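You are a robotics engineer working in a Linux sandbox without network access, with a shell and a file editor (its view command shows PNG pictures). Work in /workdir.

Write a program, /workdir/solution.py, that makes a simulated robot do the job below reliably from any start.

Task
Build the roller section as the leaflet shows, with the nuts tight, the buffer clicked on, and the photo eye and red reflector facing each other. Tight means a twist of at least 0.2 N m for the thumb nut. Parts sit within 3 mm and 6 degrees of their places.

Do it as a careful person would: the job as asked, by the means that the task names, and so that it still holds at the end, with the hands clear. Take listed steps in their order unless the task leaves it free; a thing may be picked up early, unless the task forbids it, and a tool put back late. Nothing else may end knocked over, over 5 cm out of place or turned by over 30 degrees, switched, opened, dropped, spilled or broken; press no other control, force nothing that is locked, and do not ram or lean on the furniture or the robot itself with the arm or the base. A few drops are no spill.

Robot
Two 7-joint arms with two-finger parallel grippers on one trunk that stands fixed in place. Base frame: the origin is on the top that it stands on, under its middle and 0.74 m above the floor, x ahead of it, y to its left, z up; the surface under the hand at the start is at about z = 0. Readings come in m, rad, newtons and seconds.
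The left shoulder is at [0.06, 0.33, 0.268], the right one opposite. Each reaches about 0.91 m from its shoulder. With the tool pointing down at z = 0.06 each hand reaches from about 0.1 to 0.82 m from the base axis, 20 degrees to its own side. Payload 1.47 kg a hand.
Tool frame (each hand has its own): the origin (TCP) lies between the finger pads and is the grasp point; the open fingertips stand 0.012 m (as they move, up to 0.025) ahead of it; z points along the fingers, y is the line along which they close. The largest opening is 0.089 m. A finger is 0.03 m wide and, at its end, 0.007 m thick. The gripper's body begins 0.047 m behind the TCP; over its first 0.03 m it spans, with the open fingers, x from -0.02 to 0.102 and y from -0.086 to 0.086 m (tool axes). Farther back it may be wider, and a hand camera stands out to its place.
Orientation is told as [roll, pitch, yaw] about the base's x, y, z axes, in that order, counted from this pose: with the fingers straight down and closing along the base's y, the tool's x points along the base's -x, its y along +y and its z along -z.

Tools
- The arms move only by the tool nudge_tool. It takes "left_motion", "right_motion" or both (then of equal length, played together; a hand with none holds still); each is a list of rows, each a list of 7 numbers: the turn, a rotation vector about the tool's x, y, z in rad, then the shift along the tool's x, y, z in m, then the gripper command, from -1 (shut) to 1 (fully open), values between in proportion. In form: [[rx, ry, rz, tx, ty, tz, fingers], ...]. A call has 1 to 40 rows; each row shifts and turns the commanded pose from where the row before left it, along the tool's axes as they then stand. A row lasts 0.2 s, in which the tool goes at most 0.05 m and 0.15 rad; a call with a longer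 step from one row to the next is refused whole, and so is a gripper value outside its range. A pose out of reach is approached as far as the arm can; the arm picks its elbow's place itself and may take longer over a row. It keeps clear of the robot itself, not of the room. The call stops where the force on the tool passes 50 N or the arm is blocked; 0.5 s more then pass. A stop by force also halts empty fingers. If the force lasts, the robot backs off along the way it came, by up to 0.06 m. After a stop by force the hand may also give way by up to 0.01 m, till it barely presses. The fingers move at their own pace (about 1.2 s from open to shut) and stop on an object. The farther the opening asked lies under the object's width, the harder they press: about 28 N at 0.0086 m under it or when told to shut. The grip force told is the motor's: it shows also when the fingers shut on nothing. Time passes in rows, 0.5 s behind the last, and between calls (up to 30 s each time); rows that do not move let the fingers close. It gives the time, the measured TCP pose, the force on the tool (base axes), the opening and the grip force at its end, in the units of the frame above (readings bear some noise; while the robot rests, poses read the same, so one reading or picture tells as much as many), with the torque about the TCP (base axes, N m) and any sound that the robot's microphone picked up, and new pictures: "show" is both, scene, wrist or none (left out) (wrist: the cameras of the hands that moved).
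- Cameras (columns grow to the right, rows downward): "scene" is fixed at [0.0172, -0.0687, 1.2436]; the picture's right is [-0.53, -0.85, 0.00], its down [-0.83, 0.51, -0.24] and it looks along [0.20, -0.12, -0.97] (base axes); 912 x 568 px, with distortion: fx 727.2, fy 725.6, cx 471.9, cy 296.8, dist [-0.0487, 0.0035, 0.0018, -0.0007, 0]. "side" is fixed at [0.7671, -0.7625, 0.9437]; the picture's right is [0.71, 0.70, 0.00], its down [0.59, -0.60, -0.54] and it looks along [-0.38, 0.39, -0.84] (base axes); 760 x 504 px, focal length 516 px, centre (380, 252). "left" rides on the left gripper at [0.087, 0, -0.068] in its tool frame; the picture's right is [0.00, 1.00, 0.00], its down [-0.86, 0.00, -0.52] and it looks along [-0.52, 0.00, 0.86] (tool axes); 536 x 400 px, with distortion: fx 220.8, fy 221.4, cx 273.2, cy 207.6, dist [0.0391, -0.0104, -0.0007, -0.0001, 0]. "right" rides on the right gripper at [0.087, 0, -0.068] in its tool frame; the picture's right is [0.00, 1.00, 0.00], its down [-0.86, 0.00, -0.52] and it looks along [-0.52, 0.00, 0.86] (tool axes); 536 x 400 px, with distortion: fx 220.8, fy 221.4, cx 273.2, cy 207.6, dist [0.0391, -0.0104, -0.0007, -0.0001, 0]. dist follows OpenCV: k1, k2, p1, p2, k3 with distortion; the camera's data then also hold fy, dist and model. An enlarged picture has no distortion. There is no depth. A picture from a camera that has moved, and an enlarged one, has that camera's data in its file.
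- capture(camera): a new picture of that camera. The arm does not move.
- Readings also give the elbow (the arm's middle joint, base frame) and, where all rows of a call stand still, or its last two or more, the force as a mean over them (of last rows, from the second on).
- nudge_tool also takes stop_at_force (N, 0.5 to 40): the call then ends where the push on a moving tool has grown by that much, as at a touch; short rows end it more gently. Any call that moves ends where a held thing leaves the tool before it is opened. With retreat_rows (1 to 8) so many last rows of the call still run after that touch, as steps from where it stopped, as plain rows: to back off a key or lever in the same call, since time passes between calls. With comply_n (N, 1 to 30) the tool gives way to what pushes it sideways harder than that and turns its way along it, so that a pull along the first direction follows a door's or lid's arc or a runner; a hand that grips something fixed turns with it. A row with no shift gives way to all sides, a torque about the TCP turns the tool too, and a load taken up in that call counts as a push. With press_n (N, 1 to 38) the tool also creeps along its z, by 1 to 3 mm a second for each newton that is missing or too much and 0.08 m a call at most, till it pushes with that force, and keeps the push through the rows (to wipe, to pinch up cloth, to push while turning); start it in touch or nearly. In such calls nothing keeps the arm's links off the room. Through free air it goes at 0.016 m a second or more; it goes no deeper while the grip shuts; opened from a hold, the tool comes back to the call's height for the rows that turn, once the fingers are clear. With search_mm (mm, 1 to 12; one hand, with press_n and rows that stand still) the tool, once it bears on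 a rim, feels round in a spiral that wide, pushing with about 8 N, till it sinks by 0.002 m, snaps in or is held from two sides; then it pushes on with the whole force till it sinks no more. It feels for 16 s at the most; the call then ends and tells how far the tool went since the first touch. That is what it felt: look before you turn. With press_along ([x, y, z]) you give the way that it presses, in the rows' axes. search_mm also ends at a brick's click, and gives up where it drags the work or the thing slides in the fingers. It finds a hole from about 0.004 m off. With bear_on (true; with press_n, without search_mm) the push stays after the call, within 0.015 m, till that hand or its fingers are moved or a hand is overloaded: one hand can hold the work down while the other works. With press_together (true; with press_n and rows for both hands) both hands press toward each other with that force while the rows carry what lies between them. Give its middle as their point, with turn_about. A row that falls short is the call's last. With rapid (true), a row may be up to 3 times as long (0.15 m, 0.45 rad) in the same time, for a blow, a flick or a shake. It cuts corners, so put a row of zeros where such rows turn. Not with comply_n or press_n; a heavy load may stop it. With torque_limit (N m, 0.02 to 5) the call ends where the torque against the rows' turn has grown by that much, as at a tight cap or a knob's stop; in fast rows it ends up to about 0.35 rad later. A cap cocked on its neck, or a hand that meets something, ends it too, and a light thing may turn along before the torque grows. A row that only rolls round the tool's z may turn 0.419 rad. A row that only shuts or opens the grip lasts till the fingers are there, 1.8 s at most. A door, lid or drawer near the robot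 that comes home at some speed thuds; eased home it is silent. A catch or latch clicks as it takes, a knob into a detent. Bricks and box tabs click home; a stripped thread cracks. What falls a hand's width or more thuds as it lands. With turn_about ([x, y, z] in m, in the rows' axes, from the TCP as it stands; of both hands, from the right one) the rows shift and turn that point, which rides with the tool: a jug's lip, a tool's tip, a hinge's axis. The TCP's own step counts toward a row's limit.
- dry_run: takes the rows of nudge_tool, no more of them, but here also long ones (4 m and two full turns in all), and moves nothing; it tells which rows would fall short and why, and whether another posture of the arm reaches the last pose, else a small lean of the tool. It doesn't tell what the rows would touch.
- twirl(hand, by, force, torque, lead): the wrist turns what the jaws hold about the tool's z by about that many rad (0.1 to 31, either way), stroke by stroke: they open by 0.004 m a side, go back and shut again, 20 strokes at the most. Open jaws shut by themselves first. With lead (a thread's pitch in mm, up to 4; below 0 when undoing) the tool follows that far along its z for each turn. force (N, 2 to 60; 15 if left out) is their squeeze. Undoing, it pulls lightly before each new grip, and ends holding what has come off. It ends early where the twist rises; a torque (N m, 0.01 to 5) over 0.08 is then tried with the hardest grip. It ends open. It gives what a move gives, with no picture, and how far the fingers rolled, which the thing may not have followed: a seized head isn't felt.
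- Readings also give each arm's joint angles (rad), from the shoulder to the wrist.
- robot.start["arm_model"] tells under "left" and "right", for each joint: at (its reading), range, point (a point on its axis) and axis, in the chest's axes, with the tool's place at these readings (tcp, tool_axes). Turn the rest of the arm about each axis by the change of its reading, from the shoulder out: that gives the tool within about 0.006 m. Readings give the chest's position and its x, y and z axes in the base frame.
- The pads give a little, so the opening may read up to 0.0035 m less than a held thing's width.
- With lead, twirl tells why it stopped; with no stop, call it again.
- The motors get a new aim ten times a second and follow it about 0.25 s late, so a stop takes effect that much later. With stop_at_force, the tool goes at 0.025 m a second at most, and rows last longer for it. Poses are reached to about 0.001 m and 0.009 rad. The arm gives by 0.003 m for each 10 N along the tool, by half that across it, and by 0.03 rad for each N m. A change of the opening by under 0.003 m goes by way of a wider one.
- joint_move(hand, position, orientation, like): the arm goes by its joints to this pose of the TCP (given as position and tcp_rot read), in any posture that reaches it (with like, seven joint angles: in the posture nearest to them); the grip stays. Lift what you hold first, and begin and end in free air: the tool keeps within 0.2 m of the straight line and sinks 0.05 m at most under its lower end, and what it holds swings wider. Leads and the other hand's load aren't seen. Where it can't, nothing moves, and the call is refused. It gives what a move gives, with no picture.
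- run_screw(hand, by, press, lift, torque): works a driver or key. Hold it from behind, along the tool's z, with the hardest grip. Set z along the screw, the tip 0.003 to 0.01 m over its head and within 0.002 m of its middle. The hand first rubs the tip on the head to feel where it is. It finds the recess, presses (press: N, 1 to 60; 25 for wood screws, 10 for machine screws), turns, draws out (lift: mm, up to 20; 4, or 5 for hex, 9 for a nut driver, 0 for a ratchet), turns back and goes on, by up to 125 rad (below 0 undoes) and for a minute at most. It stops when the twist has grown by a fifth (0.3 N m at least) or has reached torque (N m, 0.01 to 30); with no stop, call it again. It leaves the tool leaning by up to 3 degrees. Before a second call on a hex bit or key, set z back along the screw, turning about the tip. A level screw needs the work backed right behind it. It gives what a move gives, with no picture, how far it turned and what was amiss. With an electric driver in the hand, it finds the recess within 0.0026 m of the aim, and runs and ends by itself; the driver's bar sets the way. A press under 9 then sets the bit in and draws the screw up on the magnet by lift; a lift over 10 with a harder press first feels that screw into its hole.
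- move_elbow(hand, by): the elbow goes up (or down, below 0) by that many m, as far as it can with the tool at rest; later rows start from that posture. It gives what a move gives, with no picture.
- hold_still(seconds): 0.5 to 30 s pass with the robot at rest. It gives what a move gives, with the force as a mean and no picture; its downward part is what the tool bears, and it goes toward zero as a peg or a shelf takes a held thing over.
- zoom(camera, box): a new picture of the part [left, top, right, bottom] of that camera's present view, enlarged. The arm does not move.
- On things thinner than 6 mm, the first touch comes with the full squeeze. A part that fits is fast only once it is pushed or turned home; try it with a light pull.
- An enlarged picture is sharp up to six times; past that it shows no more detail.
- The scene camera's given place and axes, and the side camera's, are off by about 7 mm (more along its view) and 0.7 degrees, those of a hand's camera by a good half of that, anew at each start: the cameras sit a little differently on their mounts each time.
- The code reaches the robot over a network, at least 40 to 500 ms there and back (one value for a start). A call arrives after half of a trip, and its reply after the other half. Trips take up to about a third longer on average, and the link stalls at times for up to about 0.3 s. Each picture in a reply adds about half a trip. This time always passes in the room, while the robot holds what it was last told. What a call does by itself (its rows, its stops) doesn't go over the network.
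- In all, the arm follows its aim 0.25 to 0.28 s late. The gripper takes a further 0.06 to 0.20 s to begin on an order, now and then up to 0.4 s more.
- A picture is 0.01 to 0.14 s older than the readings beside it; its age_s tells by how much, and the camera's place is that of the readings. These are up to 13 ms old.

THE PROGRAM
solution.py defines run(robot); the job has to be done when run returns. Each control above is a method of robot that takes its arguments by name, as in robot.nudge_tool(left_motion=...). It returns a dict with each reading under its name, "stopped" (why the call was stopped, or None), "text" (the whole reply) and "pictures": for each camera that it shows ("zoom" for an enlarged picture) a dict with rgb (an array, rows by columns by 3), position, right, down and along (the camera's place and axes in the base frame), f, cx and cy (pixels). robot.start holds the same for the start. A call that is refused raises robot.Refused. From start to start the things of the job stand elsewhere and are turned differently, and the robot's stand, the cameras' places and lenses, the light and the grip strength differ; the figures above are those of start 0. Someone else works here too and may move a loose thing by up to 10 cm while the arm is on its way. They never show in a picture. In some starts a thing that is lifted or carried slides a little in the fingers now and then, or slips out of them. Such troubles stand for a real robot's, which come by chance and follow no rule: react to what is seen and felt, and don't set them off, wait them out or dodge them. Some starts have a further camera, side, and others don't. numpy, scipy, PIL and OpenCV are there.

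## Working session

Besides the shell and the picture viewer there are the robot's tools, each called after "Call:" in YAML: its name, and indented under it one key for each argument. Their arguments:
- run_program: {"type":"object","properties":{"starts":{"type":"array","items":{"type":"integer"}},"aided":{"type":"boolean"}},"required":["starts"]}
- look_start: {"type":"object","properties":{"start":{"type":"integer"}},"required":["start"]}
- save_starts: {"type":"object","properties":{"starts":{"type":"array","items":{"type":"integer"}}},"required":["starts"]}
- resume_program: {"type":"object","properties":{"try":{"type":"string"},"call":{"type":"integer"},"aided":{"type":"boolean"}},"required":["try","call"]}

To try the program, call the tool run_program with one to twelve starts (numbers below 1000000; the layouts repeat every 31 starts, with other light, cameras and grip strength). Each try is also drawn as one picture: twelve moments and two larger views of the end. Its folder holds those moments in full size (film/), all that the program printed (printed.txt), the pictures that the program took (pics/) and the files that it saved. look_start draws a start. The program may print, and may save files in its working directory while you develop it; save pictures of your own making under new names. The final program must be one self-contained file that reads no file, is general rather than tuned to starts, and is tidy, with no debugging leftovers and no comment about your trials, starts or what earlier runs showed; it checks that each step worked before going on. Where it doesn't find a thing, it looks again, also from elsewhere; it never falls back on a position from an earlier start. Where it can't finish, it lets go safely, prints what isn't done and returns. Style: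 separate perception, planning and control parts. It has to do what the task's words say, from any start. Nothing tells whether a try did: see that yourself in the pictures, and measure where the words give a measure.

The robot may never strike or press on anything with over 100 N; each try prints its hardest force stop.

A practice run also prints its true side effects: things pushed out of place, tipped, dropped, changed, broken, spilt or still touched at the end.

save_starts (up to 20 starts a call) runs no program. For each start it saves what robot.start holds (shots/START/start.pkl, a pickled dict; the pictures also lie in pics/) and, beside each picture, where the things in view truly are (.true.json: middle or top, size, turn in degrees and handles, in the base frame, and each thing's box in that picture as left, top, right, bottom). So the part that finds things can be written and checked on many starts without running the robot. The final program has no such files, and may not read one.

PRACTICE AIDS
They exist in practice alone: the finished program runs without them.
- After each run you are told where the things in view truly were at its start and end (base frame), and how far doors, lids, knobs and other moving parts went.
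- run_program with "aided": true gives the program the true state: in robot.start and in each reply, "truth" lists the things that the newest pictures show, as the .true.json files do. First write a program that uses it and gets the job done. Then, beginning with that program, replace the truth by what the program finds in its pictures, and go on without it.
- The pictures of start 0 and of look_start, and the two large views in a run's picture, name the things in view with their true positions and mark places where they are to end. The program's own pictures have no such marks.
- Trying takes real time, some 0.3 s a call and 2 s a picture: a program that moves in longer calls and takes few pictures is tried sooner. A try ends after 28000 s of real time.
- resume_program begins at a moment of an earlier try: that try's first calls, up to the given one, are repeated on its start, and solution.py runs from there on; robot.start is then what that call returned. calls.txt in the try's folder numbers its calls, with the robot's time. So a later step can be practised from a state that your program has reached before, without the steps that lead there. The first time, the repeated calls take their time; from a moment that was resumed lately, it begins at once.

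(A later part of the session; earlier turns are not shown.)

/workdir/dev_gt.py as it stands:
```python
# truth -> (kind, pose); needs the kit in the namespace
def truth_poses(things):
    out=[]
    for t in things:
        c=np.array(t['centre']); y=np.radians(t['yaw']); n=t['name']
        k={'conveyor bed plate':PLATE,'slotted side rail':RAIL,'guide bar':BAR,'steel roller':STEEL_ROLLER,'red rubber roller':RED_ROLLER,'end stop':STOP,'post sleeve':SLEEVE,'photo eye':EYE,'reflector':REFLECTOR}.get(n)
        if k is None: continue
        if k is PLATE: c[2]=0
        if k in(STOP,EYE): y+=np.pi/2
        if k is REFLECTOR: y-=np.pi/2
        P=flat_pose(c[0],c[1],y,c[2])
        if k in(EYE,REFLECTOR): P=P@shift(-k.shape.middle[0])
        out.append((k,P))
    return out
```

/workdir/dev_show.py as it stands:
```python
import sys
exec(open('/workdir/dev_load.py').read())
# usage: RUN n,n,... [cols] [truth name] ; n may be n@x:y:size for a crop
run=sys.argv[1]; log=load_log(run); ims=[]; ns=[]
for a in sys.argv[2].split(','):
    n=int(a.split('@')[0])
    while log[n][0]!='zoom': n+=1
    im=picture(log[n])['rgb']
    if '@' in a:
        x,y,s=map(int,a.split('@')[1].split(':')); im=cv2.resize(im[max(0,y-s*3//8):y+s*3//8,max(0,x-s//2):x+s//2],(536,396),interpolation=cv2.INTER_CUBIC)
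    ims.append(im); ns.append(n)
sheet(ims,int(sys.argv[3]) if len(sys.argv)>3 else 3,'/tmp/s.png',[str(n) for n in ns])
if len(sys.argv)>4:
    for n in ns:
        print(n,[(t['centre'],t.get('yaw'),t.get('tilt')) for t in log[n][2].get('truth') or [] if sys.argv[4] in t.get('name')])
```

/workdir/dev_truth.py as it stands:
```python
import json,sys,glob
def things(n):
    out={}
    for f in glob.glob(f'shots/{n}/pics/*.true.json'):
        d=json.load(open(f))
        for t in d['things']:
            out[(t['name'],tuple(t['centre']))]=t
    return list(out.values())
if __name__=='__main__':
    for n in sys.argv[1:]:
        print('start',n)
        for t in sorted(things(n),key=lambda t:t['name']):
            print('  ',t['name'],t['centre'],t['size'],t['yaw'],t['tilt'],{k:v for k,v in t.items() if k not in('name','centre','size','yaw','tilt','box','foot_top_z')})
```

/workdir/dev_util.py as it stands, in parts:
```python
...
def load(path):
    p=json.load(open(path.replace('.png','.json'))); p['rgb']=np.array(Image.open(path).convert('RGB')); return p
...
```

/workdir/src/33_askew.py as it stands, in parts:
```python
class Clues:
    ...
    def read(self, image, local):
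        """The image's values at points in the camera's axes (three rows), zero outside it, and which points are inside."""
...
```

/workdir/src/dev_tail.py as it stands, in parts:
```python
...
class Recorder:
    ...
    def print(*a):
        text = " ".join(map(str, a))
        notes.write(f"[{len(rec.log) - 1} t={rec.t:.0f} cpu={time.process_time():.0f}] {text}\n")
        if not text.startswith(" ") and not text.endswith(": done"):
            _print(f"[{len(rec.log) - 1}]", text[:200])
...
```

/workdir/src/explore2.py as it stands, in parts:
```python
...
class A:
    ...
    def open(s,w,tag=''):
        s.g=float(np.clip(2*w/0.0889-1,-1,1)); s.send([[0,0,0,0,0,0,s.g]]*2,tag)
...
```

View /workdir/runs/026_start52/film.png

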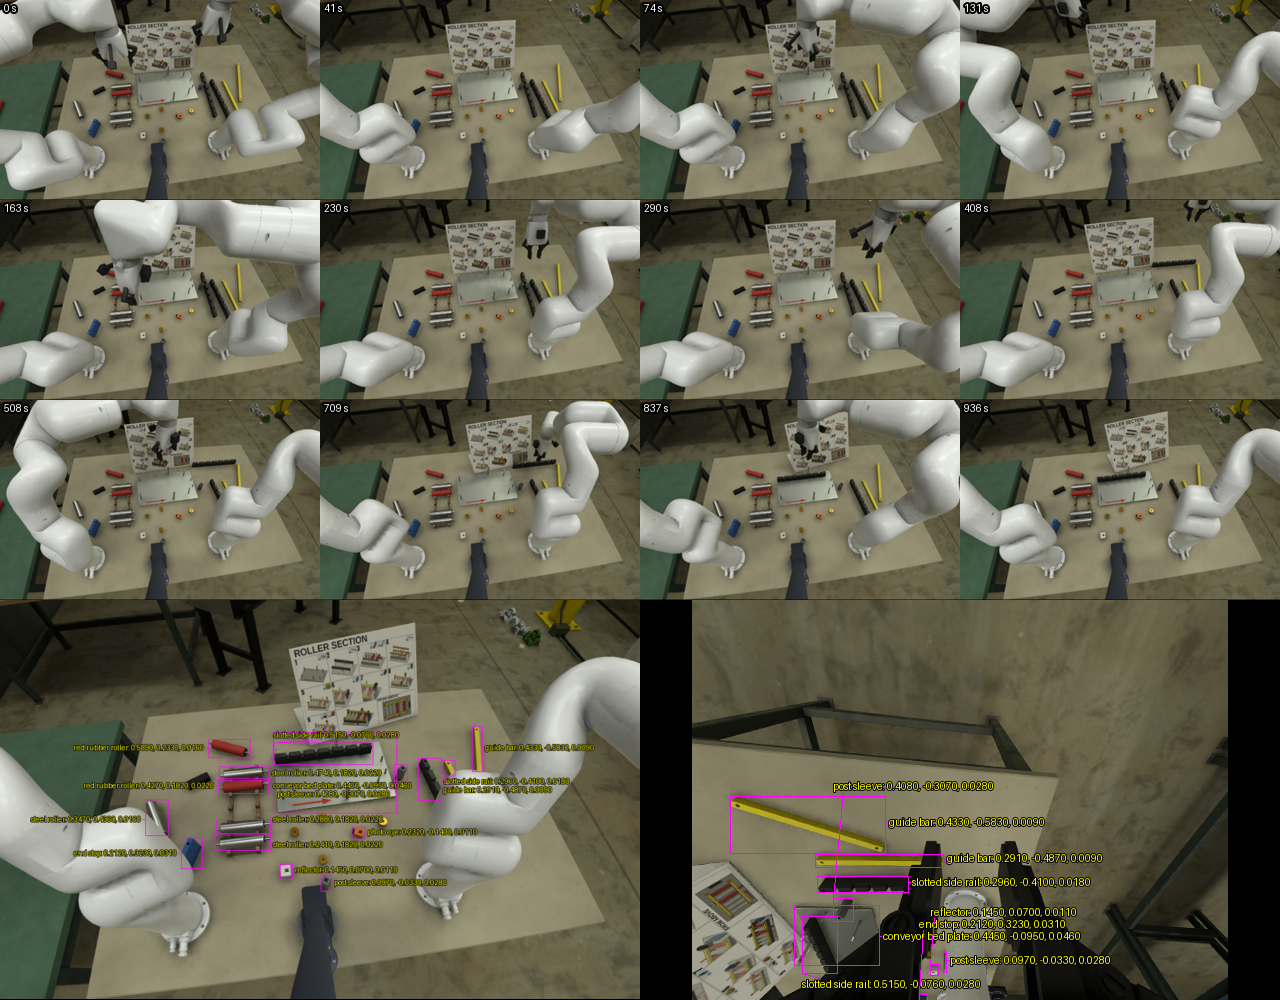

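```bash
cd /workdir && cat src/32_find.py
```

```text
def snap(shape, guess, views, blockers, distance, angle, keep=1, axes=np.eye(3)):
    """The poses in which edges best run along the outline, from a grid of shifts along the first two of the axes
    and turns about the third."""
    step = max(1.2 * MM, distance / 7)
    steps = np.arange(-np.ceil(distance / step), np.ceil(distance / step) + 1) * step
    shifts = np.array(list(itertools.product(steps, steps))) @ axes[:, :2].T
    arm = np.linalg.norm(shape.corners @ guess[:3, :3].T @ axes[:, :2], axis=1).max()
    angles = np.linspace(-angle, angle, 2 * int(np.ceil(angle * arm / (2 * step))) + 1)
    poses, totals, lines, drawn_at = [], [], [], np.inf
    for yaw in angles:
        pose = nudged(guess, np.array([0, 0, 0, 0, 0, yaw]), axes)
        if abs(yaw - drawn_at) > 0.3:
            lines, drawn_at = outlines(shape, pose, views, blockers, 2, 90), yaw
        total = np.zeros(len(shifts))
        for line in lines:
            grain = sample(line.view.grain(round(step / line.view.pixel_size(pose[:3, 3]))),
                           line.view.project(moved(pose, line.points) + shifts[:, None]), cv2.BORDER_CONSTANT)
            total += (grain * doubled(line.project(pose)[1])).sum(axis=2) @ line.weights
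        poses.append(pose)
        totals.append(total / max(sum(line.weights.sum() for line in lines), 1.0))
    totals = np.reshape(totals, (len(angles), len(steps), len(steps)))
    peaks = np.flatnonzero(totals == maximum_filter(totals, 3, mode="nearest"))
    peaks = peaks[np.argsort(-totals.ravel()[peaks])[:keep]]
    return [shift(*shifts[peak % len(shifts)]) @ poses[peak // len(shifts)] for peak in peaks]


def colour_support(shape, pose, views, blockers):
    """How well the faces that the views show have their colours."""
    found = {}
    for view in views:
        eye = moved(inverse(pose), view.eye)
        facing = (unit(eye - shape.face_points) * shape.face_normals).sum(axis=1) > 0.5
        chosen = np.flatnonzero(facing & (shape.face_tints != ""))
        chosen = chosen[::max(1, len(chosen) // 200)]
        chosen = chosen[~shape.hides(shape.face_points[chosen], eye, -0.2 * MM)]
        chosen = chosen[view.sees(moved(pose, shape.face_points[chosen]), blockers)]
        for tint in set(shape.face_tints[chosen]):
            points = moved(pose, shape.face_points[chosen[shape.face_tints[chosen] == tint]])
            found.setdefault(tint, []).extend(view.tint(tint, points))
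    if not found:
        return 0.0
    weights = [len(values) ** 0.5 for values in found.values()]
    return float(np.average([np.mean(values) for values in found.values()], weights=weights))


def edge_support(pose, lines):
    """The share of the outlines that lies on edges; the views that show the most and the clearest count the most."""
    if not lines:
        return 0.0
    supports = np.array([line.support(pose) for line in lines])
    return float(np.average(supports, weights=np.array([line.share for line in lines]) ** 2 * (supports + 0.2)))


def judged(kind, pose, lines, blockers):
    """The thing in this pose, scored from 0 to 1 by its edges, its colours and how much of it is seen."""
    colours = colour_support(kind.shape, pose, [line.view for line in lines], blockers) if kind.tint else 1.0
    seen = sum(line.share for line in lines) / kind.enough
    return Thing(kind, pose, edge_support(pose, lines) / kind.clarity * min(1.0, colours / 0.75) * min(1.0, seen))


def surest(things):
    return max(things, key=lambda thing: thing.score)


def refined(kind, guess, views, blockers, distance=6 * MM, angle=0.06, keep=1):
    """The best of the resting poses round a guess."""
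    return surest(judged(kind, *fit(kind.shape, pose, views, blockers, reaches=(2.5, 1.5, 1)), blockers)
                  for pose in snap(kind.shape, guess, views, blockers, distance, angle, keep))


class Map:
    """A grid on a level plane, onto which pictures are thrown."""

    def __init__(self, low, high, cell=3 * MM):
        self.low, self.high, self.cell = np.array(low), np.array(high), cell
        self.size = tuple(int(n) for n in (self.high - self.low) / cell)

    def around(self, point, distance):
        """The part of the map near a point."""
        point = np.clip(point[:2], self.low, self.high)
        return Map(np.maximum(self.low, point - distance), np.minimum(self.high, point + distance), self.cell)

    def cells(self, points):
        """The row and the column of each point's cell."""
        cells = np.clip(np.round((points[..., :2] - self.low) / self.cell), 0, np.array(self.size) - 1).astype(int)
        return cells[..., 1], cells[..., 0]

    def relief(self, things):
        """How high the things reach over each cell. Studs and posts are too thin to count."""
        spots = self.low + self.cell * np.indices(self.size[::-1])[::-1].reshape(2, -1).T
        heights = np.zeros(len(spots), np.float32)
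        for solid in (solid.placed(thing.pose) for thing in things for solid in thing.kind.shape.solids):
            near = ((spots > solid.points[:, :2].min(axis=0)) & (spots < solid.points[:, :2].max(axis=0))).all(axis=1)
            rise, room = solid.planes[:, 2], -(spots[near] @ solid.planes[:, :2].T + solid.planes[:, 3])
            top = np.where(rise >= 0, room / np.maximum(rise, 1e-9), np.inf).min(axis=1)
            bottom = np.where(rise < 0, room / np.minimum(rise, -1e-9), -np.inf).max(axis=1)
            heights[near] = np.maximum(heights[near], np.where(top >= bottom, top, 0.0))
        return cv2.erode(heights.reshape(self.size[::-1]), np.ones((3, 3), np.uint8))

    def evidence(self, views, known, tint, heights):
        """From -1 where the views don't show the colour to 1 where they do at all of these heights; 0 where they show
        nothing but the known things."""
        totals = np.zeros((len(heights), *self.size[::-1]), np.float32)
        weights = np.full_like(totals, 0.05)
        for view in views:
            mask = unexplained(view, known)
            shown = (2 * view.tint(tint) - 1) * mask
            lens = np.column_stack([np.eye(3)[:, :2] * view.focal, [*(view.centre + view.camera.skew * view.focal), 1]])
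            for height, total, weight in zip(heights, totals, weights):
                plane = np.array([[self.cell, 0, self.low[0]], [0, self.cell, self.low[1]], [0, 0, height], [0, 0, 1]])
                warp = dict(M=lens @ inverse(view.pose)[:3] @ plane, dsize=self.size,
                            flags=cv2.INTER_LINEAR | cv2.WARP_INVERSE_MAP)
                total += cv2.warpPerspective(shown, **warp)
                weight += cv2.warpPerspective(mask, **warp)
        return (totals / weights).min(axis=0)

    def free_space(self, points):
        """How far each cell is from the nearest of the points, as seen from above."""
        cells = np.round((points[:, :2] - self.low) / self.cell).astype(int)
        cells = cells[((cells >= 0) & (cells < self.size)).all(axis=1)]
        empty = np.ones(self.size[::-1], np.uint8)
        empty[cells[:, 1], cells[:, 0]] = 0
        empty = cv2.morphologyEx(empty, cv2.MORPH_OPEN, np.ones((11, 11), np.uint8))
        return cv2.distanceTransform(empty, cv2.DIST_L2, 5) * np.float32(self.cell)

    def stencil(self, polygons, yaw):
        """Positive over the turned polygons and negative just round them."""
        half = int(max(np.linalg.norm(polygon, axis=1).max() for polygon in polygons) / self.cell) + 5
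        inside = np.zeros((2 * half + 1, 2 * half + 1), np.uint8)
        for polygon in polygons:
            corners = (polygon @ turn(z=yaw)[:2, :2].T / self.cell + half) * 16
            cv2.fillConvexPoly(inside, cv2.convexHull(corners.astype(np.int32)), 1, shift=4)
        around = cv2.dilate(inside, np.ones((7, 7), np.uint8)) - cv2.dilate(inside, np.ones((3, 3), np.uint8))
        return (inside / inside.sum() - around / around.sum()).astype(np.float32) / 2

    def matches(self, evidence, polygons, period):
        """Yields places and turns at which the polygons fit the evidence, the best first."""
        arm = max(np.linalg.norm(polygon, axis=1).max() for polygon in polygons)
        yaws = np.linspace(0, period, int(np.ceil(period * arm / (3 * self.cell))), endpoint=False)
        best, best_yaw = np.zeros_like(evidence), np.zeros_like(evidence)
        for yaw in yaws:
            response = cv2.filter2D(evidence, -1, self.stencil(polygons, yaw), borderType=cv2.BORDER_CONSTANT)
            best_yaw[response > best] = yaw
            best = np.maximum(best, response)
        while best.max() > 0.18:
            row, column = np.unravel_index(best.argmax(), best.shape)
            cv2.circle(best, (int(column), int(row)), int(max(4, min(0.25 * arm, 0.02) / self.cell)), 0.0, -1)
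            yield flat_pose(*(self.low + self.cell * np.array([column, row])), best_yaw[row, column])


WITHIN_REACH = Map((-0.1, -0.95), (0.85, 0.95))


def cover(image, view, solids, pose, value):
    """Paints over what these solids take up in a view."""
    for solid in solids:
        corners = moved(pose, solid.points)
        if (moved(inverse(view.pose), corners)[:, 2] > 0.01).any():
            cv2.fillConvexPoly(image, cv2.convexHull(np.clip(view.project(corners), -2e4, 2e4).astype(np.int32)), value)


def unexplained(view, things):
    """1 where a picture shows neither the robot nor one of these things."""
    mask = np.ones(view.size[::-1], np.float32)
    for shape, pose in [(view.fingers, view.tool), (STAND, np.eye(4))] + [(t.kind.shape, t.pose) for t in things]:
        cover(mask, view, shape.solids, pose, 0.0)
    return mask


def laid(kind, attitude, level=0.0):
    """The pose of a part that rests in this attitude on a level above the origin."""
    return shift(z=level - moved(attitude, kind.shape.corners)[:, 2].min()) @ attitude


def ground_levels(kind, position, known):
    """The levels on which a part might rest at this position."""
    levels = [0.0, RACK_LEVEL] if kind in ROLLERS and not any(thing.kind is RACK for thing in known) else [0.0]
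    for thing in known:
        local, shape = moved(inverse(thing.pose), position)[:2], thing.kind.shape
        if (local > shape.low[:2]).all() and (local < shape.high[:2]).all():
            if thing.kind is PLATE:
                levels = [PLATE_TOP * MM]
            elif thing.kind is RACK and kind in ROLLERS:
                levels = [RACK_LEVEL]
    return levels


def grounded(kind, seed, attitude, views, known, distance, angle, keep=1):
    """The best pose near a spot of the map for a part that rests there in this attitude."""
    thing = surest(refined(kind, seed @ laid(kind, attitude, level), views, known, distance, angle, keep)
                   for level in ground_levels(kind, seed[:3, 3], known))
    return best_of_lookalikes(thing, views, known) if thing.score > 0.15 else thing


def colour_gains(thing, rivals, views, blockers):
    """From -1 to 1, how much better each rival pose fits the part's colour, where the two silhouettes differ."""
    kind = thing.kind
    tinted = [solid for solid in kind.shape.solids if solid.tint == kind.tint]
    gains, areas = np.zeros(len(rivals)), np.full(len(rivals), 100.0)
    for view in views:
        if view.frames(view.project(moved(thing.pose, kind.shape.skin[::10]))).any():
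            own, *others = silhouettes = np.zeros((1 + len(rivals), *view.size[::-1]), np.float32)
            for silhouette, pose in zip(silhouettes, (thing.pose, *rivals)):
                cover(silhouette, view, tinted, pose, 1.0)
            changes = (others - own) * unexplained(view, blockers)
            changes *= [cv2.erode(np.abs(change), np.ones((5, 5), np.uint8)) for change in changes]
            gains += (changes * (2 * view.tint(kind.tint) - 1)).sum(axis=(1, 2))
            areas += np.abs(changes).sum(axis=(1, 2))
    return gains / areas


def slid_along(thing, views, blockers, distance=25 * MM):
    """A long part's sides look the same all along it, but its colour tells where it ends. Gives the pose this far along
    its axis, either way, that fits the colour clearly better, or None."""
    if thing.kind not in (*LONG_PARTS, RED_ROLLER):
        return None
    rivals = [thing.pose @ shift(way * distance) for way in (1, -1)]
    gains = colour_gains(thing, rivals, views, blockers)
    return rivals[gains.argmax()] if gains.max() > 0.4 else None


def best_of_lookalikes(thing, views, blockers):
    """A slotted thing looks much the same one slot further on, and a cube of a part when turned, so these are tried too."""
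    kind, middle = thing.kind, moved(thing.pose, thing.kind.shape.middle)
    if kind is RAIL:
        for _ in range(3):
            pose = slid_along(thing, views, blockers, SLOT_PITCH)
            if pose is None:
                break
            thing = replace(refined(kind, pose, views, blockers, 4 * MM, 0.0), askew=thing.askew)
        return thing
    if kind is RACK:
        poses = [thing.pose @ shift(way * SLOT_PITCH) for way in (1, -1)]
    elif kind in (EYE, REFLECTOR) and not thing.askew:
        poses = [shift(*middle) @ spin @ shift(*-middle) @ thing.pose for spin in spins(4)[1:]]
    else:
        return thing
    best = surest([thing] + [refined(kind, pose, views, blockers, 4 * MM, 0.0) for pose in poses])
    return best_of_lookalikes(best, views, blockers) if best is not thing and kind is RACK else best


def spot_under(pose):
    return flat_pose(*pose[:2, 3], yaw_of(pose))


def find_parts(kind, views, known, count, area, attitudes=(np.eye(4),)):
    """Up to this many parts of a kind that are not among the known things, the surest first."""
    opaque = [thing for thing in known if thing.kind is not RACK]
    rivals = [thing for thing in known if thing.kind not in (RACK, PLATE)] if kind is not RACK else []
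    found = []
    for attitude in attitudes:
        tint, solids = ("shiny", HIGHLIGHT) if kind is STEEL_ROLLER else (kind.tint, kind.shape.solids)
        tinted = [moved(laid(kind, attitude), solid.points) for solid in solids if solid.tint == tint]
        low, high = np.percentile(np.vstack(tinted)[:, 2], [0, 100])
        evidence = area.evidence(views, opaque, tint, [low + share * (high - low) for share in (0.4, 0.8)])
        period = 2 * np.pi / (kind.spin if abs(attitude[2, 2]) > 0.9 else 1)
        if kind.shape.radius > 0.035:
            turning = min(0.25, 0.018 / kind.shape.radius), 3 if kind is STEEL_ROLLER else 1
        else:
            turning = (0.0, 1) if period < 1 else (period / 2, 4)
        seeds = list(itertools.islice(area.matches(evidence, [points[:, :2] for points in tinted], period), 3 * count + 3))
        sure = []
        while seeds and len(sure) < count:
            seed = seeds.pop(0)
            if any(overlap(Thing(kind, seed @ laid(kind, attitude)), thing) for thing in sure):
                continue
            thing = grounded(kind, seed, attitude, views, known + sure, 10 * MM, *turning)
            if thing.score > LIKELY and not any(overlap(thing, rival) for rival in rivals + sure):
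                if kind in ROLLERS and not any(overlap(thing, earlier) for earlier in found):
                    seeds += [spot_under(thing.pose) @ shift(y=way * SLOT_PITCH) for way in (1, -1)]
                found.append(thing)
                sure += [thing] if thing.score > SURE else []
    return distinct(found)[:count]


def distinct(things):
    """The things without those that are only less sure guesses at another, the surest first."""
    chosen = []
    for thing in sorted(things, key=lambda thing: -thing.score):
        if not any(overlap(thing, better) for better in chosen):
            chosen.append(thing)
    return chosen


def overlap(first, second):
    """Whether two things would take up the same room."""
    if np.linalg.norm(first.pose[:3, 3] - second.pose[:3, 3]) > 2 * (first.kind.shape.radius + second.kind.shape.radius):
        return False
    shape = first.kind.shape
    inner = moved(inverse(second.pose) @ first.pose, shape.face_points - 2.5 * MM * shape.face_normals)
    return bool((second.kind.shape.distance(inner) < 0).mean() > 0.04)


def find_rack(views, known, area):
    """The rack, as a list. It is found by its colour or, as the rollers hide most of it, under those that lie raised."""
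    found = find_parts(RACK, views, known, 1, area)
    raised = [thing for thing in known if thing.kind in ROLLERS and thing.pose[2, 3] > 0.019 and thing.score > SURE]
    if len(raised) > 1 and not (found and found[0].score > SURE):
        across = spot_under(surest(raised).pose) @ turn(z=np.pi / 2)
        found += [refined(RACK, across @ shift(slot * MM), views, known, 5 * MM, 0.03) for slot in SLOTS]
    return [surest(found)] if found else []


def find_plate(views):
    """The plate, found by its grey face and then, either way round, by its outline in the views that show it best."""
    area = Map(WITHIN_REACH.low, WITHIN_REACH.high, 6 * MM)
    evidence = area.evidence(views, [], "plain", [PLATE_TOP * MM])
    best = Thing(PLATE, np.eye(4), 0.0)
    for seed in itertools.islice(area.matches(evidence, [PLATE.shape.solids[0].points[:, :2]], np.pi), 8):
        for guess in (seed, seed @ turn(z=np.pi)):
            for line in outlines(PLATE.shape, guess, views, [], 2):
                if line.share > 0.3:
                    best = surest([best, refined(PLATE, guess, [line.view], [], 25 * MM, 0.1)])
        if best.score > SURE:
            break
    return best if best.score > LIKELY else None


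def find_table(views):
    """The table top: it ends at the first long straight edge on either side of the robot."""
    limits = []
    for side in (-1, 1):
        ys = side * np.arange(0.40, WITHIN_REACH.high[1], 0.004)
        points = np.array([[(x, y, 0.0) for x in np.arange(-0.05, 0.75, 0.01)] for y in ys])
        total, count = np.zeros(points.shape[:2]), np.zeros(points.shape[:2])
        for view in views:
            pixels = view.project(points)
            along = unit(view.project(points + (MM, 0, 0)) - pixels)
            agreement = -(sample(view.grain(3), pixels) * doubled(along)).sum(axis=-1)
            total, count = total + view.frames(pixels) * agreement, count + view.frames(pixels)
        support = (total / np.maximum(count, 1)).sum(axis=1) / np.maximum((count > 0).sum(axis=1), 40)
        edges = ys[support > max(0.42, 0.7 * support.max())]
        limits.append(edges[0] if len(edges) else ys[-1])
    return Map((WITHIN_REACH.low[0], limits[0]), (WITHIN_REACH.high[0], limits[1]))


def find_leaflet(views, plate, table):
    """The leaflet, found by the patch of the table that its foot covers. It faces the robot."""
    area = Map((0.25, table.low[1]), (1.0, table.high[1]), 6 * MM)
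    covered = -area.evidence(views, [plate], "table", [0.0])
    foot = LEAFLET.shape.solids[1].points[:, :2]
    for seed in area.matches(covered, [foot - foot.mean(axis=0)], np.pi):
        guess = flat_pose(*seed[:2, 3], wrapped(yaw_of(seed), np.pi)) @ shift(*-foot.mean(axis=0))
        if abs(yaw_of(guess)) < 0.8 and not overlap(plate, Thing(LEAFLET, guess)):
            return surest([Thing(LEAFLET, guess, LIKELY), refined(LEAFLET, guess, views, [plate], 14 * MM, 0.05)])
    return None


def calibrate(things, views, loose=False):
    """Adjusts the cameras' mounts and the resting things' poses together, so that all views agree.

    With loose, the mounts may be far off, and each view first finds the things for itself."""
    cameras = list(dict.fromkeys(view.camera for view in views))
    first_thing = 8 * len(cameras)
    freedom = np.concatenate([[5 * MM] * 3 + [0.008] * 3 + [0.006] * 2] * len(cameras) + [resting(20 * MM)] * len(things))
    values = np.zeros(len(freedom))
    for camera, own in zip(cameras, values[:first_thing].reshape(-1, 8)):
        error = inverse(CAMERA_MOUNT) @ camera.mount
        own[:] = [*error[:3, 3], *rotation_vector(error), *camera.skew]
    for round_index, reach in enumerate((3, 2.5, 1.5, 1)):
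        lines = []
        for index, thing in enumerate(things):
            shape, others = thing.kind.shape, [t for t in things if t is not thing]
            for line in outlines(shape, thing.pose, views, others, len(views)):
                pose = thing.pose
                if loose and round_index == 0:
                    pose = snap(shape, pose, [line.view], others, 20 * MM, 0.04)[0]
                    pose = fit(shape, pose, [line.view], others, np.array([0.01, 0.01, 0.006, 0.01, 0.01, 0.02]))[0]
                    if line.share < 0.25 or line.support(pose) < 0.5:
                        continue
                line.match(pose, reach * MM)
                lines.append((index, line))
        for _ in range(6 if round_index == 0 else 2):
            matrix, vector = np.eye(len(values)), -values / freedom
            for index, line in lines:
                misses, weights, slopes, local = line.equations(things[index].pose)
                columns = np.r_[8 * cameras.index(line.view.camera) + np.arange(8), first_thing + 6 * index + np.arange(6)]
                slopes = np.column_stack([-slopes, -np.cross(local, slopes), line.normals * line.view.focal,
                                          line.pose_slopes(things[index].pose, slopes, np.eye(3))]) * freedom[columns]
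                matrix[np.ix_(columns, columns)] += slopes.T @ (slopes * weights[:, None])
                vector[columns] -= slopes.T @ (weights * misses)
            step = np.linalg.solve(matrix, vector) * freedom
            values[:first_thing] += step[:first_thing]
            for camera, own in zip(cameras, values[:first_thing].reshape(-1, 8)):
                camera.mount, camera.skew = CAMERA_MOUNT @ twist(own), own[6:].copy()
            for thing, own in zip(things, step[first_thing:].reshape(-1, 6)):
                thing.pose = nudged(thing.pose, own, np.eye(3))
```

```bash
cd /workdir && cat src/34_scene.py src/33_askew.py
```

```text
class Scene:
    """What is known to stand on the table. Parts that are built in are kept by their places on the plate; bumps are
    poses in which a part could not be laid down because something was under it."""

    def __init__(self, plate, views):
        self.plate, self.built, self.loose, self.bumps = plate, [], [], []
        self.table = find_table(views)
        self.leaflet = find_leaflet(views, plate, self.table)

    @property
    def assembly(self):
        return [self.plate] + [Thing(step.kind, self.plate.pose @ step.place) for step in self.built]

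    @property
    def things(self):
        return self.assembly + ([self.leaflet] if self.leaflet else []) + self.loose

    def without(self, thing):
        return [each for each in self.things if each is not thing]

    def loose_of(self, kind):
        return [thing for thing in self.loose if thing.kind is kind]

    def lacking(self, kind):
        return kind.count - sum(thing.kind is kind for thing in self.things)

    def add_parts(self, views, kinds):
        """Looks in these views for the upright parts of these kinds that are not yet known."""
        for kind in kinds:
            if self.lacking(kind) > 0:
                self.loose += find_parts(kind, views, self.things, self.lacking(kind), self.table)

    def take_stock(self, views):
        """Finds all loose things. The rollers hide the rack, and the rack tells how high they lie, so they come twice."""
        self.add_parts(views, (RAIL, BAR, *ROLLERS))
        self.loose += find_rack(views, self.things, self.table)
        rollers = [thing for thing in self.loose if thing.kind in ROLLERS]
        for roller in rollers:
            again = grounded(roller.kind, spot_under(roller.pose), np.eye(4), views, self.without(roller), 8 * MM, 0.03)
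            roller.pose, roller.score = again.pose, again.score
        self.loose = [thing for thing in self.loose if thing not in rollers or thing.score > SURE]
        self.add_parts(views, PARTS)

    def follow(self, thing, views):
        """A loose thing as these views show it near its known pose, or None if too little of it is in view."""
        others = self.without(thing)
        views = [line.view for line in outlines(thing.kind.shape, thing.pose, views, others, 2) if line.share > 0.6]
        if not views:
            return None
        now = judged(thing.kind, *fit(thing.kind.shape, thing.pose, views, others, resting(4 * MM, 0.1)), others)
        if now.score < SURE:
            now = surest([now, refined(thing.kind, thing.pose, views, others, 12 * MM, 0.15)])
        return best_of_lookalikes(now, views, others) if thing.kind in (EYE, REFLECTOR) and not thing.askew else now

    def refresh(self, views):
        """Brings the loose things in these views up to date, and returns those that have gone from their places."""
        gone = []
        for thing in self.loose:
            now = self.follow(thing, views)
            if now and now.score > 0.42 and not (thing.askew and now.score < 0.8 * thing.score):
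                thing.pose, thing.score = now.pose, now.score
            elif now and now.score < 0.25 and thing.kind is not RACK:
                gone.append(thing)
        return gone

    def confirm(self, thing, high, close):
        """Whether a high view and a close one, which may show only a piece of a loose thing, have it in its known pose."""
        others = self.without(thing)
        if slid_along(thing, [high, close], others) is not None:
            print("  slid", thing.kind.name)
            return False
        pose, lines = fit(thing.kind.shape, thing.pose, [close], others, resting(2 * MM, 0.03), reaches=(2.5, 1.5, 1))
        print("  near", thing.kind.name, round(edge_support(pose, lines) / thing.kind.clarity, 2), [round(l.share, 2) for l in lines], np.round((pose - thing.pose)[:2, 3] / MM, 1))
        if edge_support(pose, lines) < 0.45 * thing.kind.clarity or gap(pose, thing.pose)[0] > 4 * MM:
            return False
        thing.pose = between(thing.pose, pose, 0.5)
        return True

    def refresh_plate(self, views, also=(), far=False):
        """Follows shifts of the plate. It is recognised by all that is built on it, and then measured by its own edges,
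        since the parts have some play. Tells whether it was recognised."""
        kind, before, others = assembly_kind(tuple(self.built)), self.plate.pose, self.loose + list(also)
        now = judged(kind, *fit(kind.shape, before, views, others, resting(3 * MM, 0.015)), others)
        if now.score < SURE:
            guesses = [before, *(snap(kind.shape, before, views, others, 0.11, 0.6, 5) if far else ())]
            now = surest([now] + [refined(kind, guess, views, others, 20 * MM, 0.1) for guess in guesses])
        if now.score < 0.42:
            return False
        others += [Thing(step.kind, now.pose @ step.place) for step in self.built]
        pose, lines = fit(PLATE.shape, now.pose, views, others, resting(3 * MM, 0.015), reaches=(2.5, 1.5, 1, 1))
        if sum(line.share for line in lines) < 0.12 or edge_support(pose, lines) < 0.45:
            pose = now.pose
        print("  plate", round(now.score, 2), np.round((pose - before)[:2, 3] / MM, 1))
        self.plate.pose = between(before, pose, 0.6) if gap(before, pose)[0] < 2.5 * MM else pose
        return True

    def is_at(self, step, pose):
        """Whether a part in this pose is at a step's place; a nut may still be up on its thread."""
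        error = min((inverse(self.plate.pose @ step.place) @ pose @ same for same in step.kind.symmetries),
                    key=lambda error: -np.trace(error))
        angles = rotation_vector(error) * (step.kind not in ROLLERS, 1, step.kind is not NUT)
        return (np.linalg.norm(error[:2, 3]) < 5 * MM and abs(error[2, 3]) < 3.5 * MM + THREAD_LENGTH * (step.kind is NUT)
                and np.linalg.norm(angles[:2]) < 0.25 and abs(angles[2]) < 0.09)

    def shows_built(self, step, views):
        """Whether these views show a built-in part at its place."""
        place = self.plate.pose @ step.place
        others = [thing for thing in self.things if not np.array_equal(thing.pose, place)]
        freedom = np.array([4 * MM, 4 * MM, 2 * MM, 0.02, 0.02, 0.1])
        guesses = [shift(z=THREAD_LENGTH) @ place, place] if step.kind is NUT else [place]
        found = surest(judged(step.kind, *fit(step.kind.shape, guess, views, others, freedom), others) for guess in guesses)
        print("  verify", round(found.score, 2), np.round((inverse(self.plate.pose) @ (found.pose - place))[:3, 3] / MM, 1), round(np.degrees(wrapped(yaw_of(found.pose) - yaw_of(place))), 1))
        return (found.score > 0.5 and self.is_at(step, found.pose)
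                and not (step.kind is RAIL and turned_over(found, views, others)))


def slip_in_hand(kind, guess, view):
    """How a gripped part has slid along the pads (in the tool's axes) and turned between them, as far as a view tells.

    The camera sees a nut only well enough to tell the sum of its two slides, and a bar has no marks along it."""
    axes = view.tool[:3, [2, 0, 1]]
    freedom = np.array([4 * MM, 4 * MM, 1.5 * MM, 0.02, 0.02, 0.1])
    best = judged(kind, *fit(kind.shape, guess, [view], (), freedom, axes, (2.5, 1.5, 1, 1)), ())
    for pose in snap(kind.shape, guess, [view], (), 14 * MM, 0.45, 2, axes):
        slid = judged(kind, *fit(kind.shape, pose, [view], (), freedom, axes, (1.5, 1, 1)), ())
        best = slid if slid.score > 1.1 * best.score else best
    across, _, forward = view.tool[:3, :3].T @ (best.pose - guess)[:3, 3]
    pitch = rotation_vector(best.pose @ inverse(guess)) @ view.tool[:3, 1]
    print("  in hand", kind.name, round(best.score, 2), round(across / MM, 1), round(forward / MM, 1), round(np.degrees(pitch), 1))
    if kind is NUT:
        across, forward = min(across + forward, 0.0), max(across + forward, 0.0)
    least = (np.inf if kind is BAR else 3.5 * MM, 2.2 * MM, 0.07 if kind in ROLLERS else 3 * MM / kind.shape.radius)
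    slip = np.array([across, forward, pitch])
    return slip * (np.abs(slip) > least) * (best.score > 0.3)


class Clues:
    """What one view shows of a part's colour, and of edges that the known things do not account for."""

    def __init__(self, view, kind, known):
        self.view, self.tint = view, view.tint(kind.tint)
        expected = np.zeros_like(view.directions)
        for thing in known:
            line = Outline(view, thing.kind.shape, thing.pose, [each for each in known if each is not thing], 10 ** 4)
            if thing.kind is STEEL_ROLLER and line.share > 0:
                along = unit(np.diff(view.project(moved(thing.pose, [(-0.02, 0, 0), (0.02, 0, 0)])), axis=0)[0])
                cover(expected, view, thing.kind.shape.solids[:1], thing.pose, (-doubled(along)).tolist())
            for pixel, normal in zip(*line.project(thing.pose)):
                cv2.circle(expected, np.round(pixel).astype(int).tolist(), 3, doubled(normal).tolist(), -1)
        open_view = unexplained(view, [thing for thing in known if thing.kind is LEAFLET])
        novelty = 1 - 0.8 * np.clip((unit(view.directions) * expected).sum(axis=2), 0.0, 1.0)
        self.edges = (view.directions * (novelty * (0.3 + 0.7 * open_view))[..., None]).astype(np.float32)
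        busy = cv2.GaussianBlur(np.linalg.norm(self.edges, axis=2) ** 2, (0, 0), 6)
        self.hints = cv2.GaussianBlur(self.tint, (0, 0), 2) * (0.03 + np.minimum(busy, 0.3)) * open_view

    def read(self, image, local):
        """The image's values at points in the camera's axes (three rows), zero outside it, and which points are inside."""
        view = self.view
        middle = (view.centre + view.camera.skew * view.focal + 0.5).astype(np.float32)
        scale = np.float32(view.focal) / np.maximum(local[2], np.float32(0.01))
        columns, rows = ((local[axis] * scale + middle[axis]).astype(np.int32) for axis in (0, 1))
        framed = (columns > 2) & (columns < view.size[0] - 3) & (rows > 2) & (rows < view.size[1] - 3)
        return image.ravel().take((rows * view.size[0] + columns) * framed) * framed, framed

    def local(self, points):
        return moved(inverse(self.view.pose), points).T.astype(np.float32)


def turned(turns, points):
    """All points under all turns: an array of axes by turns by points."""
    rows = turns.transpose(1, 0, 2).reshape(-1, 3).astype(np.float32)
    return (rows @ points.T.astype(np.float32)).reshape(3, len(turns), -1)


class Swarm:
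    """Many guesses at the pose of a part that may lie any way on top of the known things, bred till a few are left."""

    def __init__(self, kind, views, known, area):
        self.kind, self.area, self.relief = kind, area, area.relief(known)
        self.clues = [Clues(view, kind, known) for view in views]
        self.random = np.random.default_rng(0)
        shape = kind.shape
        count = 700 if kind in ROLLERS else 260 if kind is NUT else 130
        edges = self.random.permutation(len(shape.edge_points))[:count]
        self.points, self.tangents = shape.edge_points[edges] - shape.middle, shape.tangents[edges]
        self.sides = np.array([shape.first[edges], shape.second[edges]], np.float32)
        self.sharp, self.weights = shape.sharp[edges], shape.edge_weights[edges]
        faces = self.random.permutation(np.flatnonzero(shape.face_tints == kind.tint))[:40]
        self.inside = 0.8 * (shape.face_points[faces] - shape.middle)
        self.skin = self.random.permutation(shape.skin)[:80] - shape.middle

    def hinted_points(self, count):
        """Points in space, drawn where the views agree that there is something of the part's colour."""
        points = np.zeros((300000, 3))
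        points[:, :2] = self.random.uniform(self.area.low, self.area.high, (len(points), 2))
        points[:, 2] = self.relief[self.area.cells(points)] + 4 * MM + self.random.exponential(0.02, len(points))
        hints, framed = np.sum([clue.read(clue.hints, clue.local(points)) for clue in self.clues], axis=0, dtype=float)
        weights = (hints / np.maximum(framed, 2)) ** 4 + 1e-15
        return points[self.random.choice(len(points), count, p=weights / weights.sum())]

    def first_guesses(self, count):
        """Turns and middles of the part laid along pairs of hinted points."""
        points, length = self.hinted_points(1500), 2 * self.kind.shape.radius
        distances = np.linalg.norm(points[:, None] - points, axis=2)
        pairs = np.argwhere((distances > 0.25 * length) & (distances < 0.95 * length))
        starts, ends = points, points + MM
        if len(pairs):
            starts, ends = points[pairs[self.random.integers(len(pairs), size=count)].T]
        along, count = unit(ends - starts), len(starts)
        pitches = -np.arcsin(along[:, 2]) * (1.0 if length > 0.12 else self.random.random(count))
        headings = np.column_stack([self.random.normal(0, 0.25, count), pitches, np.arctan2(along[:, 1], along[:, 0])])
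        attitudes = np.array(self.kind.attitudes)[self.random.integers(len(self.kind.attitudes), size=count), :3, :3]
        slack = (0.9 * length - np.linalg.norm(ends - starts, axis=1)) * self.random.uniform(-0.5, 0.5, count)
        return Rotation.from_euler("xyz", headings).as_matrix() @ attitudes, (starts + ends) / 2 + slack[:, None] * along

    def outline_match(self, clue, turns, middles, blur):
        """For each guess, how well its outline runs along the clue's edges, and how much of it is in the picture."""
        view = clue.view
        eyes = np.einsum("nji,nj->ni", turns, view.eye - middles).astype(np.float32)
        first, second = (eyes @ side.T > (side * self.points).sum(axis=1) for side in self.sides)
        chosen = np.flatnonzero((first ^ second) | (first & second & self.sharp))
        guess, edge = np.divmod(chosen, len(self.points))
        weights = self.weights[edge] * np.where((first ^ second).take(chosen), 1.0, 0.4)
        points, tangents = (turned(view.pose[:3, :3].T @ turns, each).reshape(3, -1).take(chosen, axis=1)
                            for each in (self.points, self.tangents))
        points += clue.local(middles).take(guess, axis=1)
        dx, dy = tangents[:2] * points[2] - points[:2] * tangents[2]
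        spread = max(0.8, blur / view.pixel_size(np.array([*middles[0, :2], 0.03])))
        grain, framed = clue.read(cv2.GaussianBlur(clue.edges, (0, 0), spread).view(np.complex64), points)
        agreement = (grain.real * (dy * dy - dx * dx) - grain.imag * 2 * dx * dy) / (dx * dx + dy * dy + 1e-12)
        total, matched, seen = (np.bincount(guess, weights * each, len(turns)) for each in (1.0, agreement, framed))
        return np.array([matched, seen]) / np.maximum(total, 1.0)

    def rated(self, turns, middles, blur):
        """The middles, raised out of the known things, and how well each guess meets the clues."""
        skin = np.moveaxis(turned(turns, self.skin), 0, -1) + middles[:, None]
        sunk = (self.relief[self.area.cells(skin)] - skin[..., 2]).max(axis=1)
        middles = middles + np.maximum(sunk - 1.5 * MM, 0.0)[:, None] * UP
        edges, shares = sum(self.outline_match(clue, turns, middles, blur) for clue in self.clues)
        colours = 0.0
        for clue in self.clues:
            inside = turned(clue.view.pose[:3, :3].T @ turns, self.inside) + clue.local(middles)[..., None]
            colours += clue.read(clue.tint, inside)[0].mean(axis=1)
        floating = np.clip(-sunk / 0.06 - 0.1, 0.0, 0.6)
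        return middles, np.maximum(edges, 0.0) * colours / np.maximum(shares, 1.7) ** 2 * (1 - floating)

    def fittest(self, turns, middles, ratings, count):
        """The best guesses, without those that are nearly the same as a better one."""
        order = np.argsort(-ratings)[:20 * count]
        spans = np.abs(turns[order] * (self.kind.shape.high - self.kind.shape.low) / 2).reshape(-1, 9)
        ups = turns[order, 2] * 6 * MM * (self.kind not in ROLLERS)
        marks = np.column_stack([middles[order], spans * (1 if self.kind not in ROLLERS else np.tile([1, 0, 0], 3)), ups])
        chosen = []
        for index, mark in enumerate(marks):
            if len(chosen) < count and (not chosen or np.abs(marks[chosen] - mark).max(axis=1).min() > 4 * MM):
                chosen.append(index)
        return turns[order[chosen]], middles[order[chosen]]

    def poses(self):
        turns, middles = self.first_guesses(8000)
        turns, middles = self.fittest(turns, *self.rated(turns, middles, 3 * MM), 120)
        halves = (self.kind.shape.high - self.kind.shape.low) / 2
        levers = np.sqrt(halves @ halves - halves ** 2)
        for spread, count in ((6, 80), (5, 50), (4, 30), (3, 20), (2, 14), (1.5, 10), (1, 8)):
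            brood = 4000 // len(turns)
            steps = self.random.normal(0, spread * MM, (len(turns), brood, 6)) * self.random.random((len(turns), brood, 1))
            steps[:, 0], steps[..., 0] = 0.0, steps[..., 0] * max(1.0, halves[0] / 0.03)
            swings = Rotation.from_rotvec((steps[..., 3:] / levers).reshape(-1, 3)).as_matrix()
            middles = (middles[:, None] + steps[..., :3] @ turns.transpose(0, 2, 1)).reshape(-1, 3)
            turns = np.repeat(turns, brood, axis=0) @ swings
            middles, ratings = self.rated(turns, middles, (0.5 + 0.4 * spread) * MM)
            best = ratings.reshape(-1, brood).argmax(axis=1) + np.arange(0, len(turns), brood)
            turns, middles = self.fittest(turns[best], middles[best], ratings[best], count)
        return [pose_of(middle - rotation @ self.kind.shape.middle, rotation) for rotation, middle in zip(turns, middles)]


def nearest_rest(thing):
    """The spot and the attitude in which a part would lie flat with the least turn, and its present pose told likewise."""
    pose, attitude = max(itertools.product([thing.pose @ same for same in thing.kind.symmetries], thing.kind.attitudes),
                         key=lambda pair: pair[0][2, :3] @ pair[1][2, :3])
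    return spot_under(pose @ inverse(attitude)), attitude, pose


def settled(thing, views, known):
    """The same part lying flat, if that is much the same pose or explains the views as well."""
    kind, (spot, attitude, pose) = thing.kind, nearest_rest(thing)
    if pose[2, :3] @ attitude[2, :3] > 0.97:
        flat = grounded(kind, spot, attitude, views, known, 3 * MM, 0.02)
        apart = np.abs(moved(pose, kind.shape.corners)[:, 2] - moved(flat.pose, kind.shape.corners)[:, 2]).max()
        if flat.score > (0.6 if apart < 4 * MM else 0.92) * thing.score:
            return flat
    return thing


def turned_over(thing, views, known):
    """Whether a rail or a buffer really lies the other way up. Its outline is much the same, so what tells is how many
    edges each way accounts for."""
    def accounted(pose):
        lines = outlines(thing.kind.shape, pose, views, known, points=10 ** 4)
        return sum((line.support(pose) - 0.3) * line.weights.sum() for line in lines)

    return thing.kind in (RAIL, BUFFER) and accounted(thing.pose @ FLIP) > accounted(thing.pose)


def find_anyhow(kind, views, known, area, guesses=()):
    """What may be a part of this kind in the area, however it lies, the surest first."""
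    found = find_parts(kind, views, known, 1, area, kind.attitudes)
    if not found or found[0].score < 0.85:
        freedom = np.array([4 * MM] * 3 + [0.2] * 3)
        for guess in [thing.pose for thing in (*found, *guesses)] + Swarm(kind, views, known, area).poses():
            pose, lines = fit(kind.shape, guess, views, known, freedom, reaches=(3, 2, 1.5, 1))
            thing = Thing(kind, plainest(kind, pose), judged(kind, pose, lines, known).score, askew=True)
            if thing.score > LIKELY and not any(overlap(thing, each) for each in known):
                found.append(thing)
    found = [settled(best_of_lookalikes(thing, views, known), views, known) if thing.askew else thing
             for thing in distinct(found)[:2]]
    for thing in found:
        if turned_over(thing, views, known):
            thing.pose = thing.pose @ FLIP
    return found
```

```bash
cd /workdir && cat > /tmp/t1.py <<'E'
exec(open('/workdir/dev_load.py').read())
for r in sorted(glob.glob('/workdir/runs/02[2-6]_start*')):
    if os.path.exists(r+'/scene.pkl'):
        T,lo,hi,C=pickle.load(open(r+'/scene.pkl','rb'))
        print(os.path.basename(r),lo,hi, [ (np.round(p[:2,3],2), round(s,2)) for n,p,s in T if n=='leaflet'], np.round(T[0][1][:2,3],3))
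E
./py /tmp/t1.py; ./py dev_show.py 026_start52 8,10,13,15,18,20,27,29,32,34,37,39 4
```

```text
022_start41 [-0.1  -0.75] [0.85 0.55] [(array([ 0.57, -0.13]), 0.72)] [ 0.44 -0.09]
022_start43 [-0.1  -0.85] [0.85 0.45] [(array([ 0.58, -0.2 ]), 0.8)] [ 0.43 -0.23]
022_start46 [-0.1  -0.85] [0.85 0.45] [(array([ 0.58, -0.17]), 0.86)] [ 0.43 -0.23]
022_start48 [-0.1  -0.75] [0.85 0.55] [(array([ 0.58, -0.1 ]), 0.78)] [ 0.44 -0.09]
022_start53 [-0.1  -0.85] [0.85 0.45] [(array([ 0.58, -0.21]), 0.74)] [ 0.44 -0.22]
022_start54 [-0.1  -0.85] [0.85 0.45] [(array([ 0.58, -0.21]), 0.5)] [ 0.44 -0.19]
022_start60 [-0.1  -0.85] [0.85 0.45] [(array([ 0.58, -0.21]), 0.71)] [ 0.44 -0.21]
022_start62 [-0.1  -0.85] [0.85 0.45] [(array([ 0.58, -0.18]), 0.75)] [ 0.43 -0.23]
023_start39 [-0.1  -0.65] [0.85 0.65] [(array([ 0.58, -0.03]), 0.66)] [ 0.44 -0.04]
023_start40 [-0.1  -0.65] [0.85 0.65] [(array([0.59, 0.02]), 0.7)] [ 0.43 -0.02]
023_start42 [-0.1  -0.65] [0.85 0.65] [(array([0.59, 0.03]), 0.81)] [ 0.45 -0.03]
023_start44 [-0.1  -0.65] [0.85 0.65] [(array([0.59, 0.03]), 0.67)] [ 0.44 -0.  ]
023_start45 [-0.1  -0.55] [0.85 0.75] [(array([0.59, 0.08]), 0.76)] [0.45 0.08]
023_start47 [-0.1  -0.65] [0.85 0.65] [(array([ 0.59, -0.08]), 0.79)] [ 0.44 -0.03]
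023_start50 [-0.1  -0.65] [0.85 0.65] [(array([0.57, 0.06]), 0.65)] [0.43 0.01]
023_start51 [-0.1  -0.75] [0.85 0.55] [(array([ 0.58, -0.01]), 0.64)] [ 0.43 -0.1 ]
024_start39 [-0.1  -0.65] [0.85 0.65] [(array([ 0.58, -0.03]), 0.68)] [ 0.44 -0.04]
024_start50 [-0.1  -0.65] [0.85 0.65] [(array([0.57, 0.06]), 0.69)] [0.43 0.01]
025_start39 [-0.1  -0.65] [0.85 0.65] [(array([ 0.58, -0.03]), 0.71)] [ 0.44 -0.04]
025_start40 [-0.1  -0.65] [0.85 0.65] [(array([0.59, 0.01]), 0.84)] [ 0.43 -0.02]
025_start42 [-0.1  -0.65] [0.85 0.65] [(array([0.59, 0.04]), 0.76)] [ 0.45 -0.02]
025_start44 [-0.1  -0.65] [0.85 0.65] [(array([0.59, 0.03]), 0.67)] [ 0.44 -0.  ]
025_start45 [-0.1  -0.55] [0.85 0.75] [(array([0.59, 0.08]), 0.77)] [0.45 0.08]
025_start47 [-0.1  -0.65] [0.85 0.65] [(array([ 0.59, -0.08]), 0.78)] [ 0.44 -0.03]
026_start49 [-0.1  -0.65] [0.85 0.65] [(array([ 0.56, -0.02]), 0.66)] [ 0.4  -0.03]
026_start52 [-0.1  -0.75] [0.85 0.55] [(array([ 0.26, -0.57]), 0.35)] [ 0.45 -0.1 ]
026_start55 [-0.1  -0.65] [0.85 0.65] [(array([0.58, 0.  ]), 0.65)] [0.44 0.01]
026_start56 [-0.1  -0.65] [0.85 0.65] [(array([ 0.59, -0.04]), 0.7)] [0.45 0.02]
026_start57 [-0.1 -0.7] [0.85 0.6 ] [(array([ 0.58, -0.04]), 0.65)] [ 0.44 -0.06]
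026_start58 [-0.1 -0.4] [0.85 0.9 ] [(array([0.54, 0.24]), 0.8)] [0.38 0.22]
026_start59 [-0.1 -0.7] [0.85 0.6 ] [(array([0.59, 0.02]), 0.78)] [ 0.45 -0.06]
026_start61 [-0.1  -0.75] [0.85 0.55] [(array([ 0.58, -0.15]), 0.69)] [ 0.41 -0.13]
```

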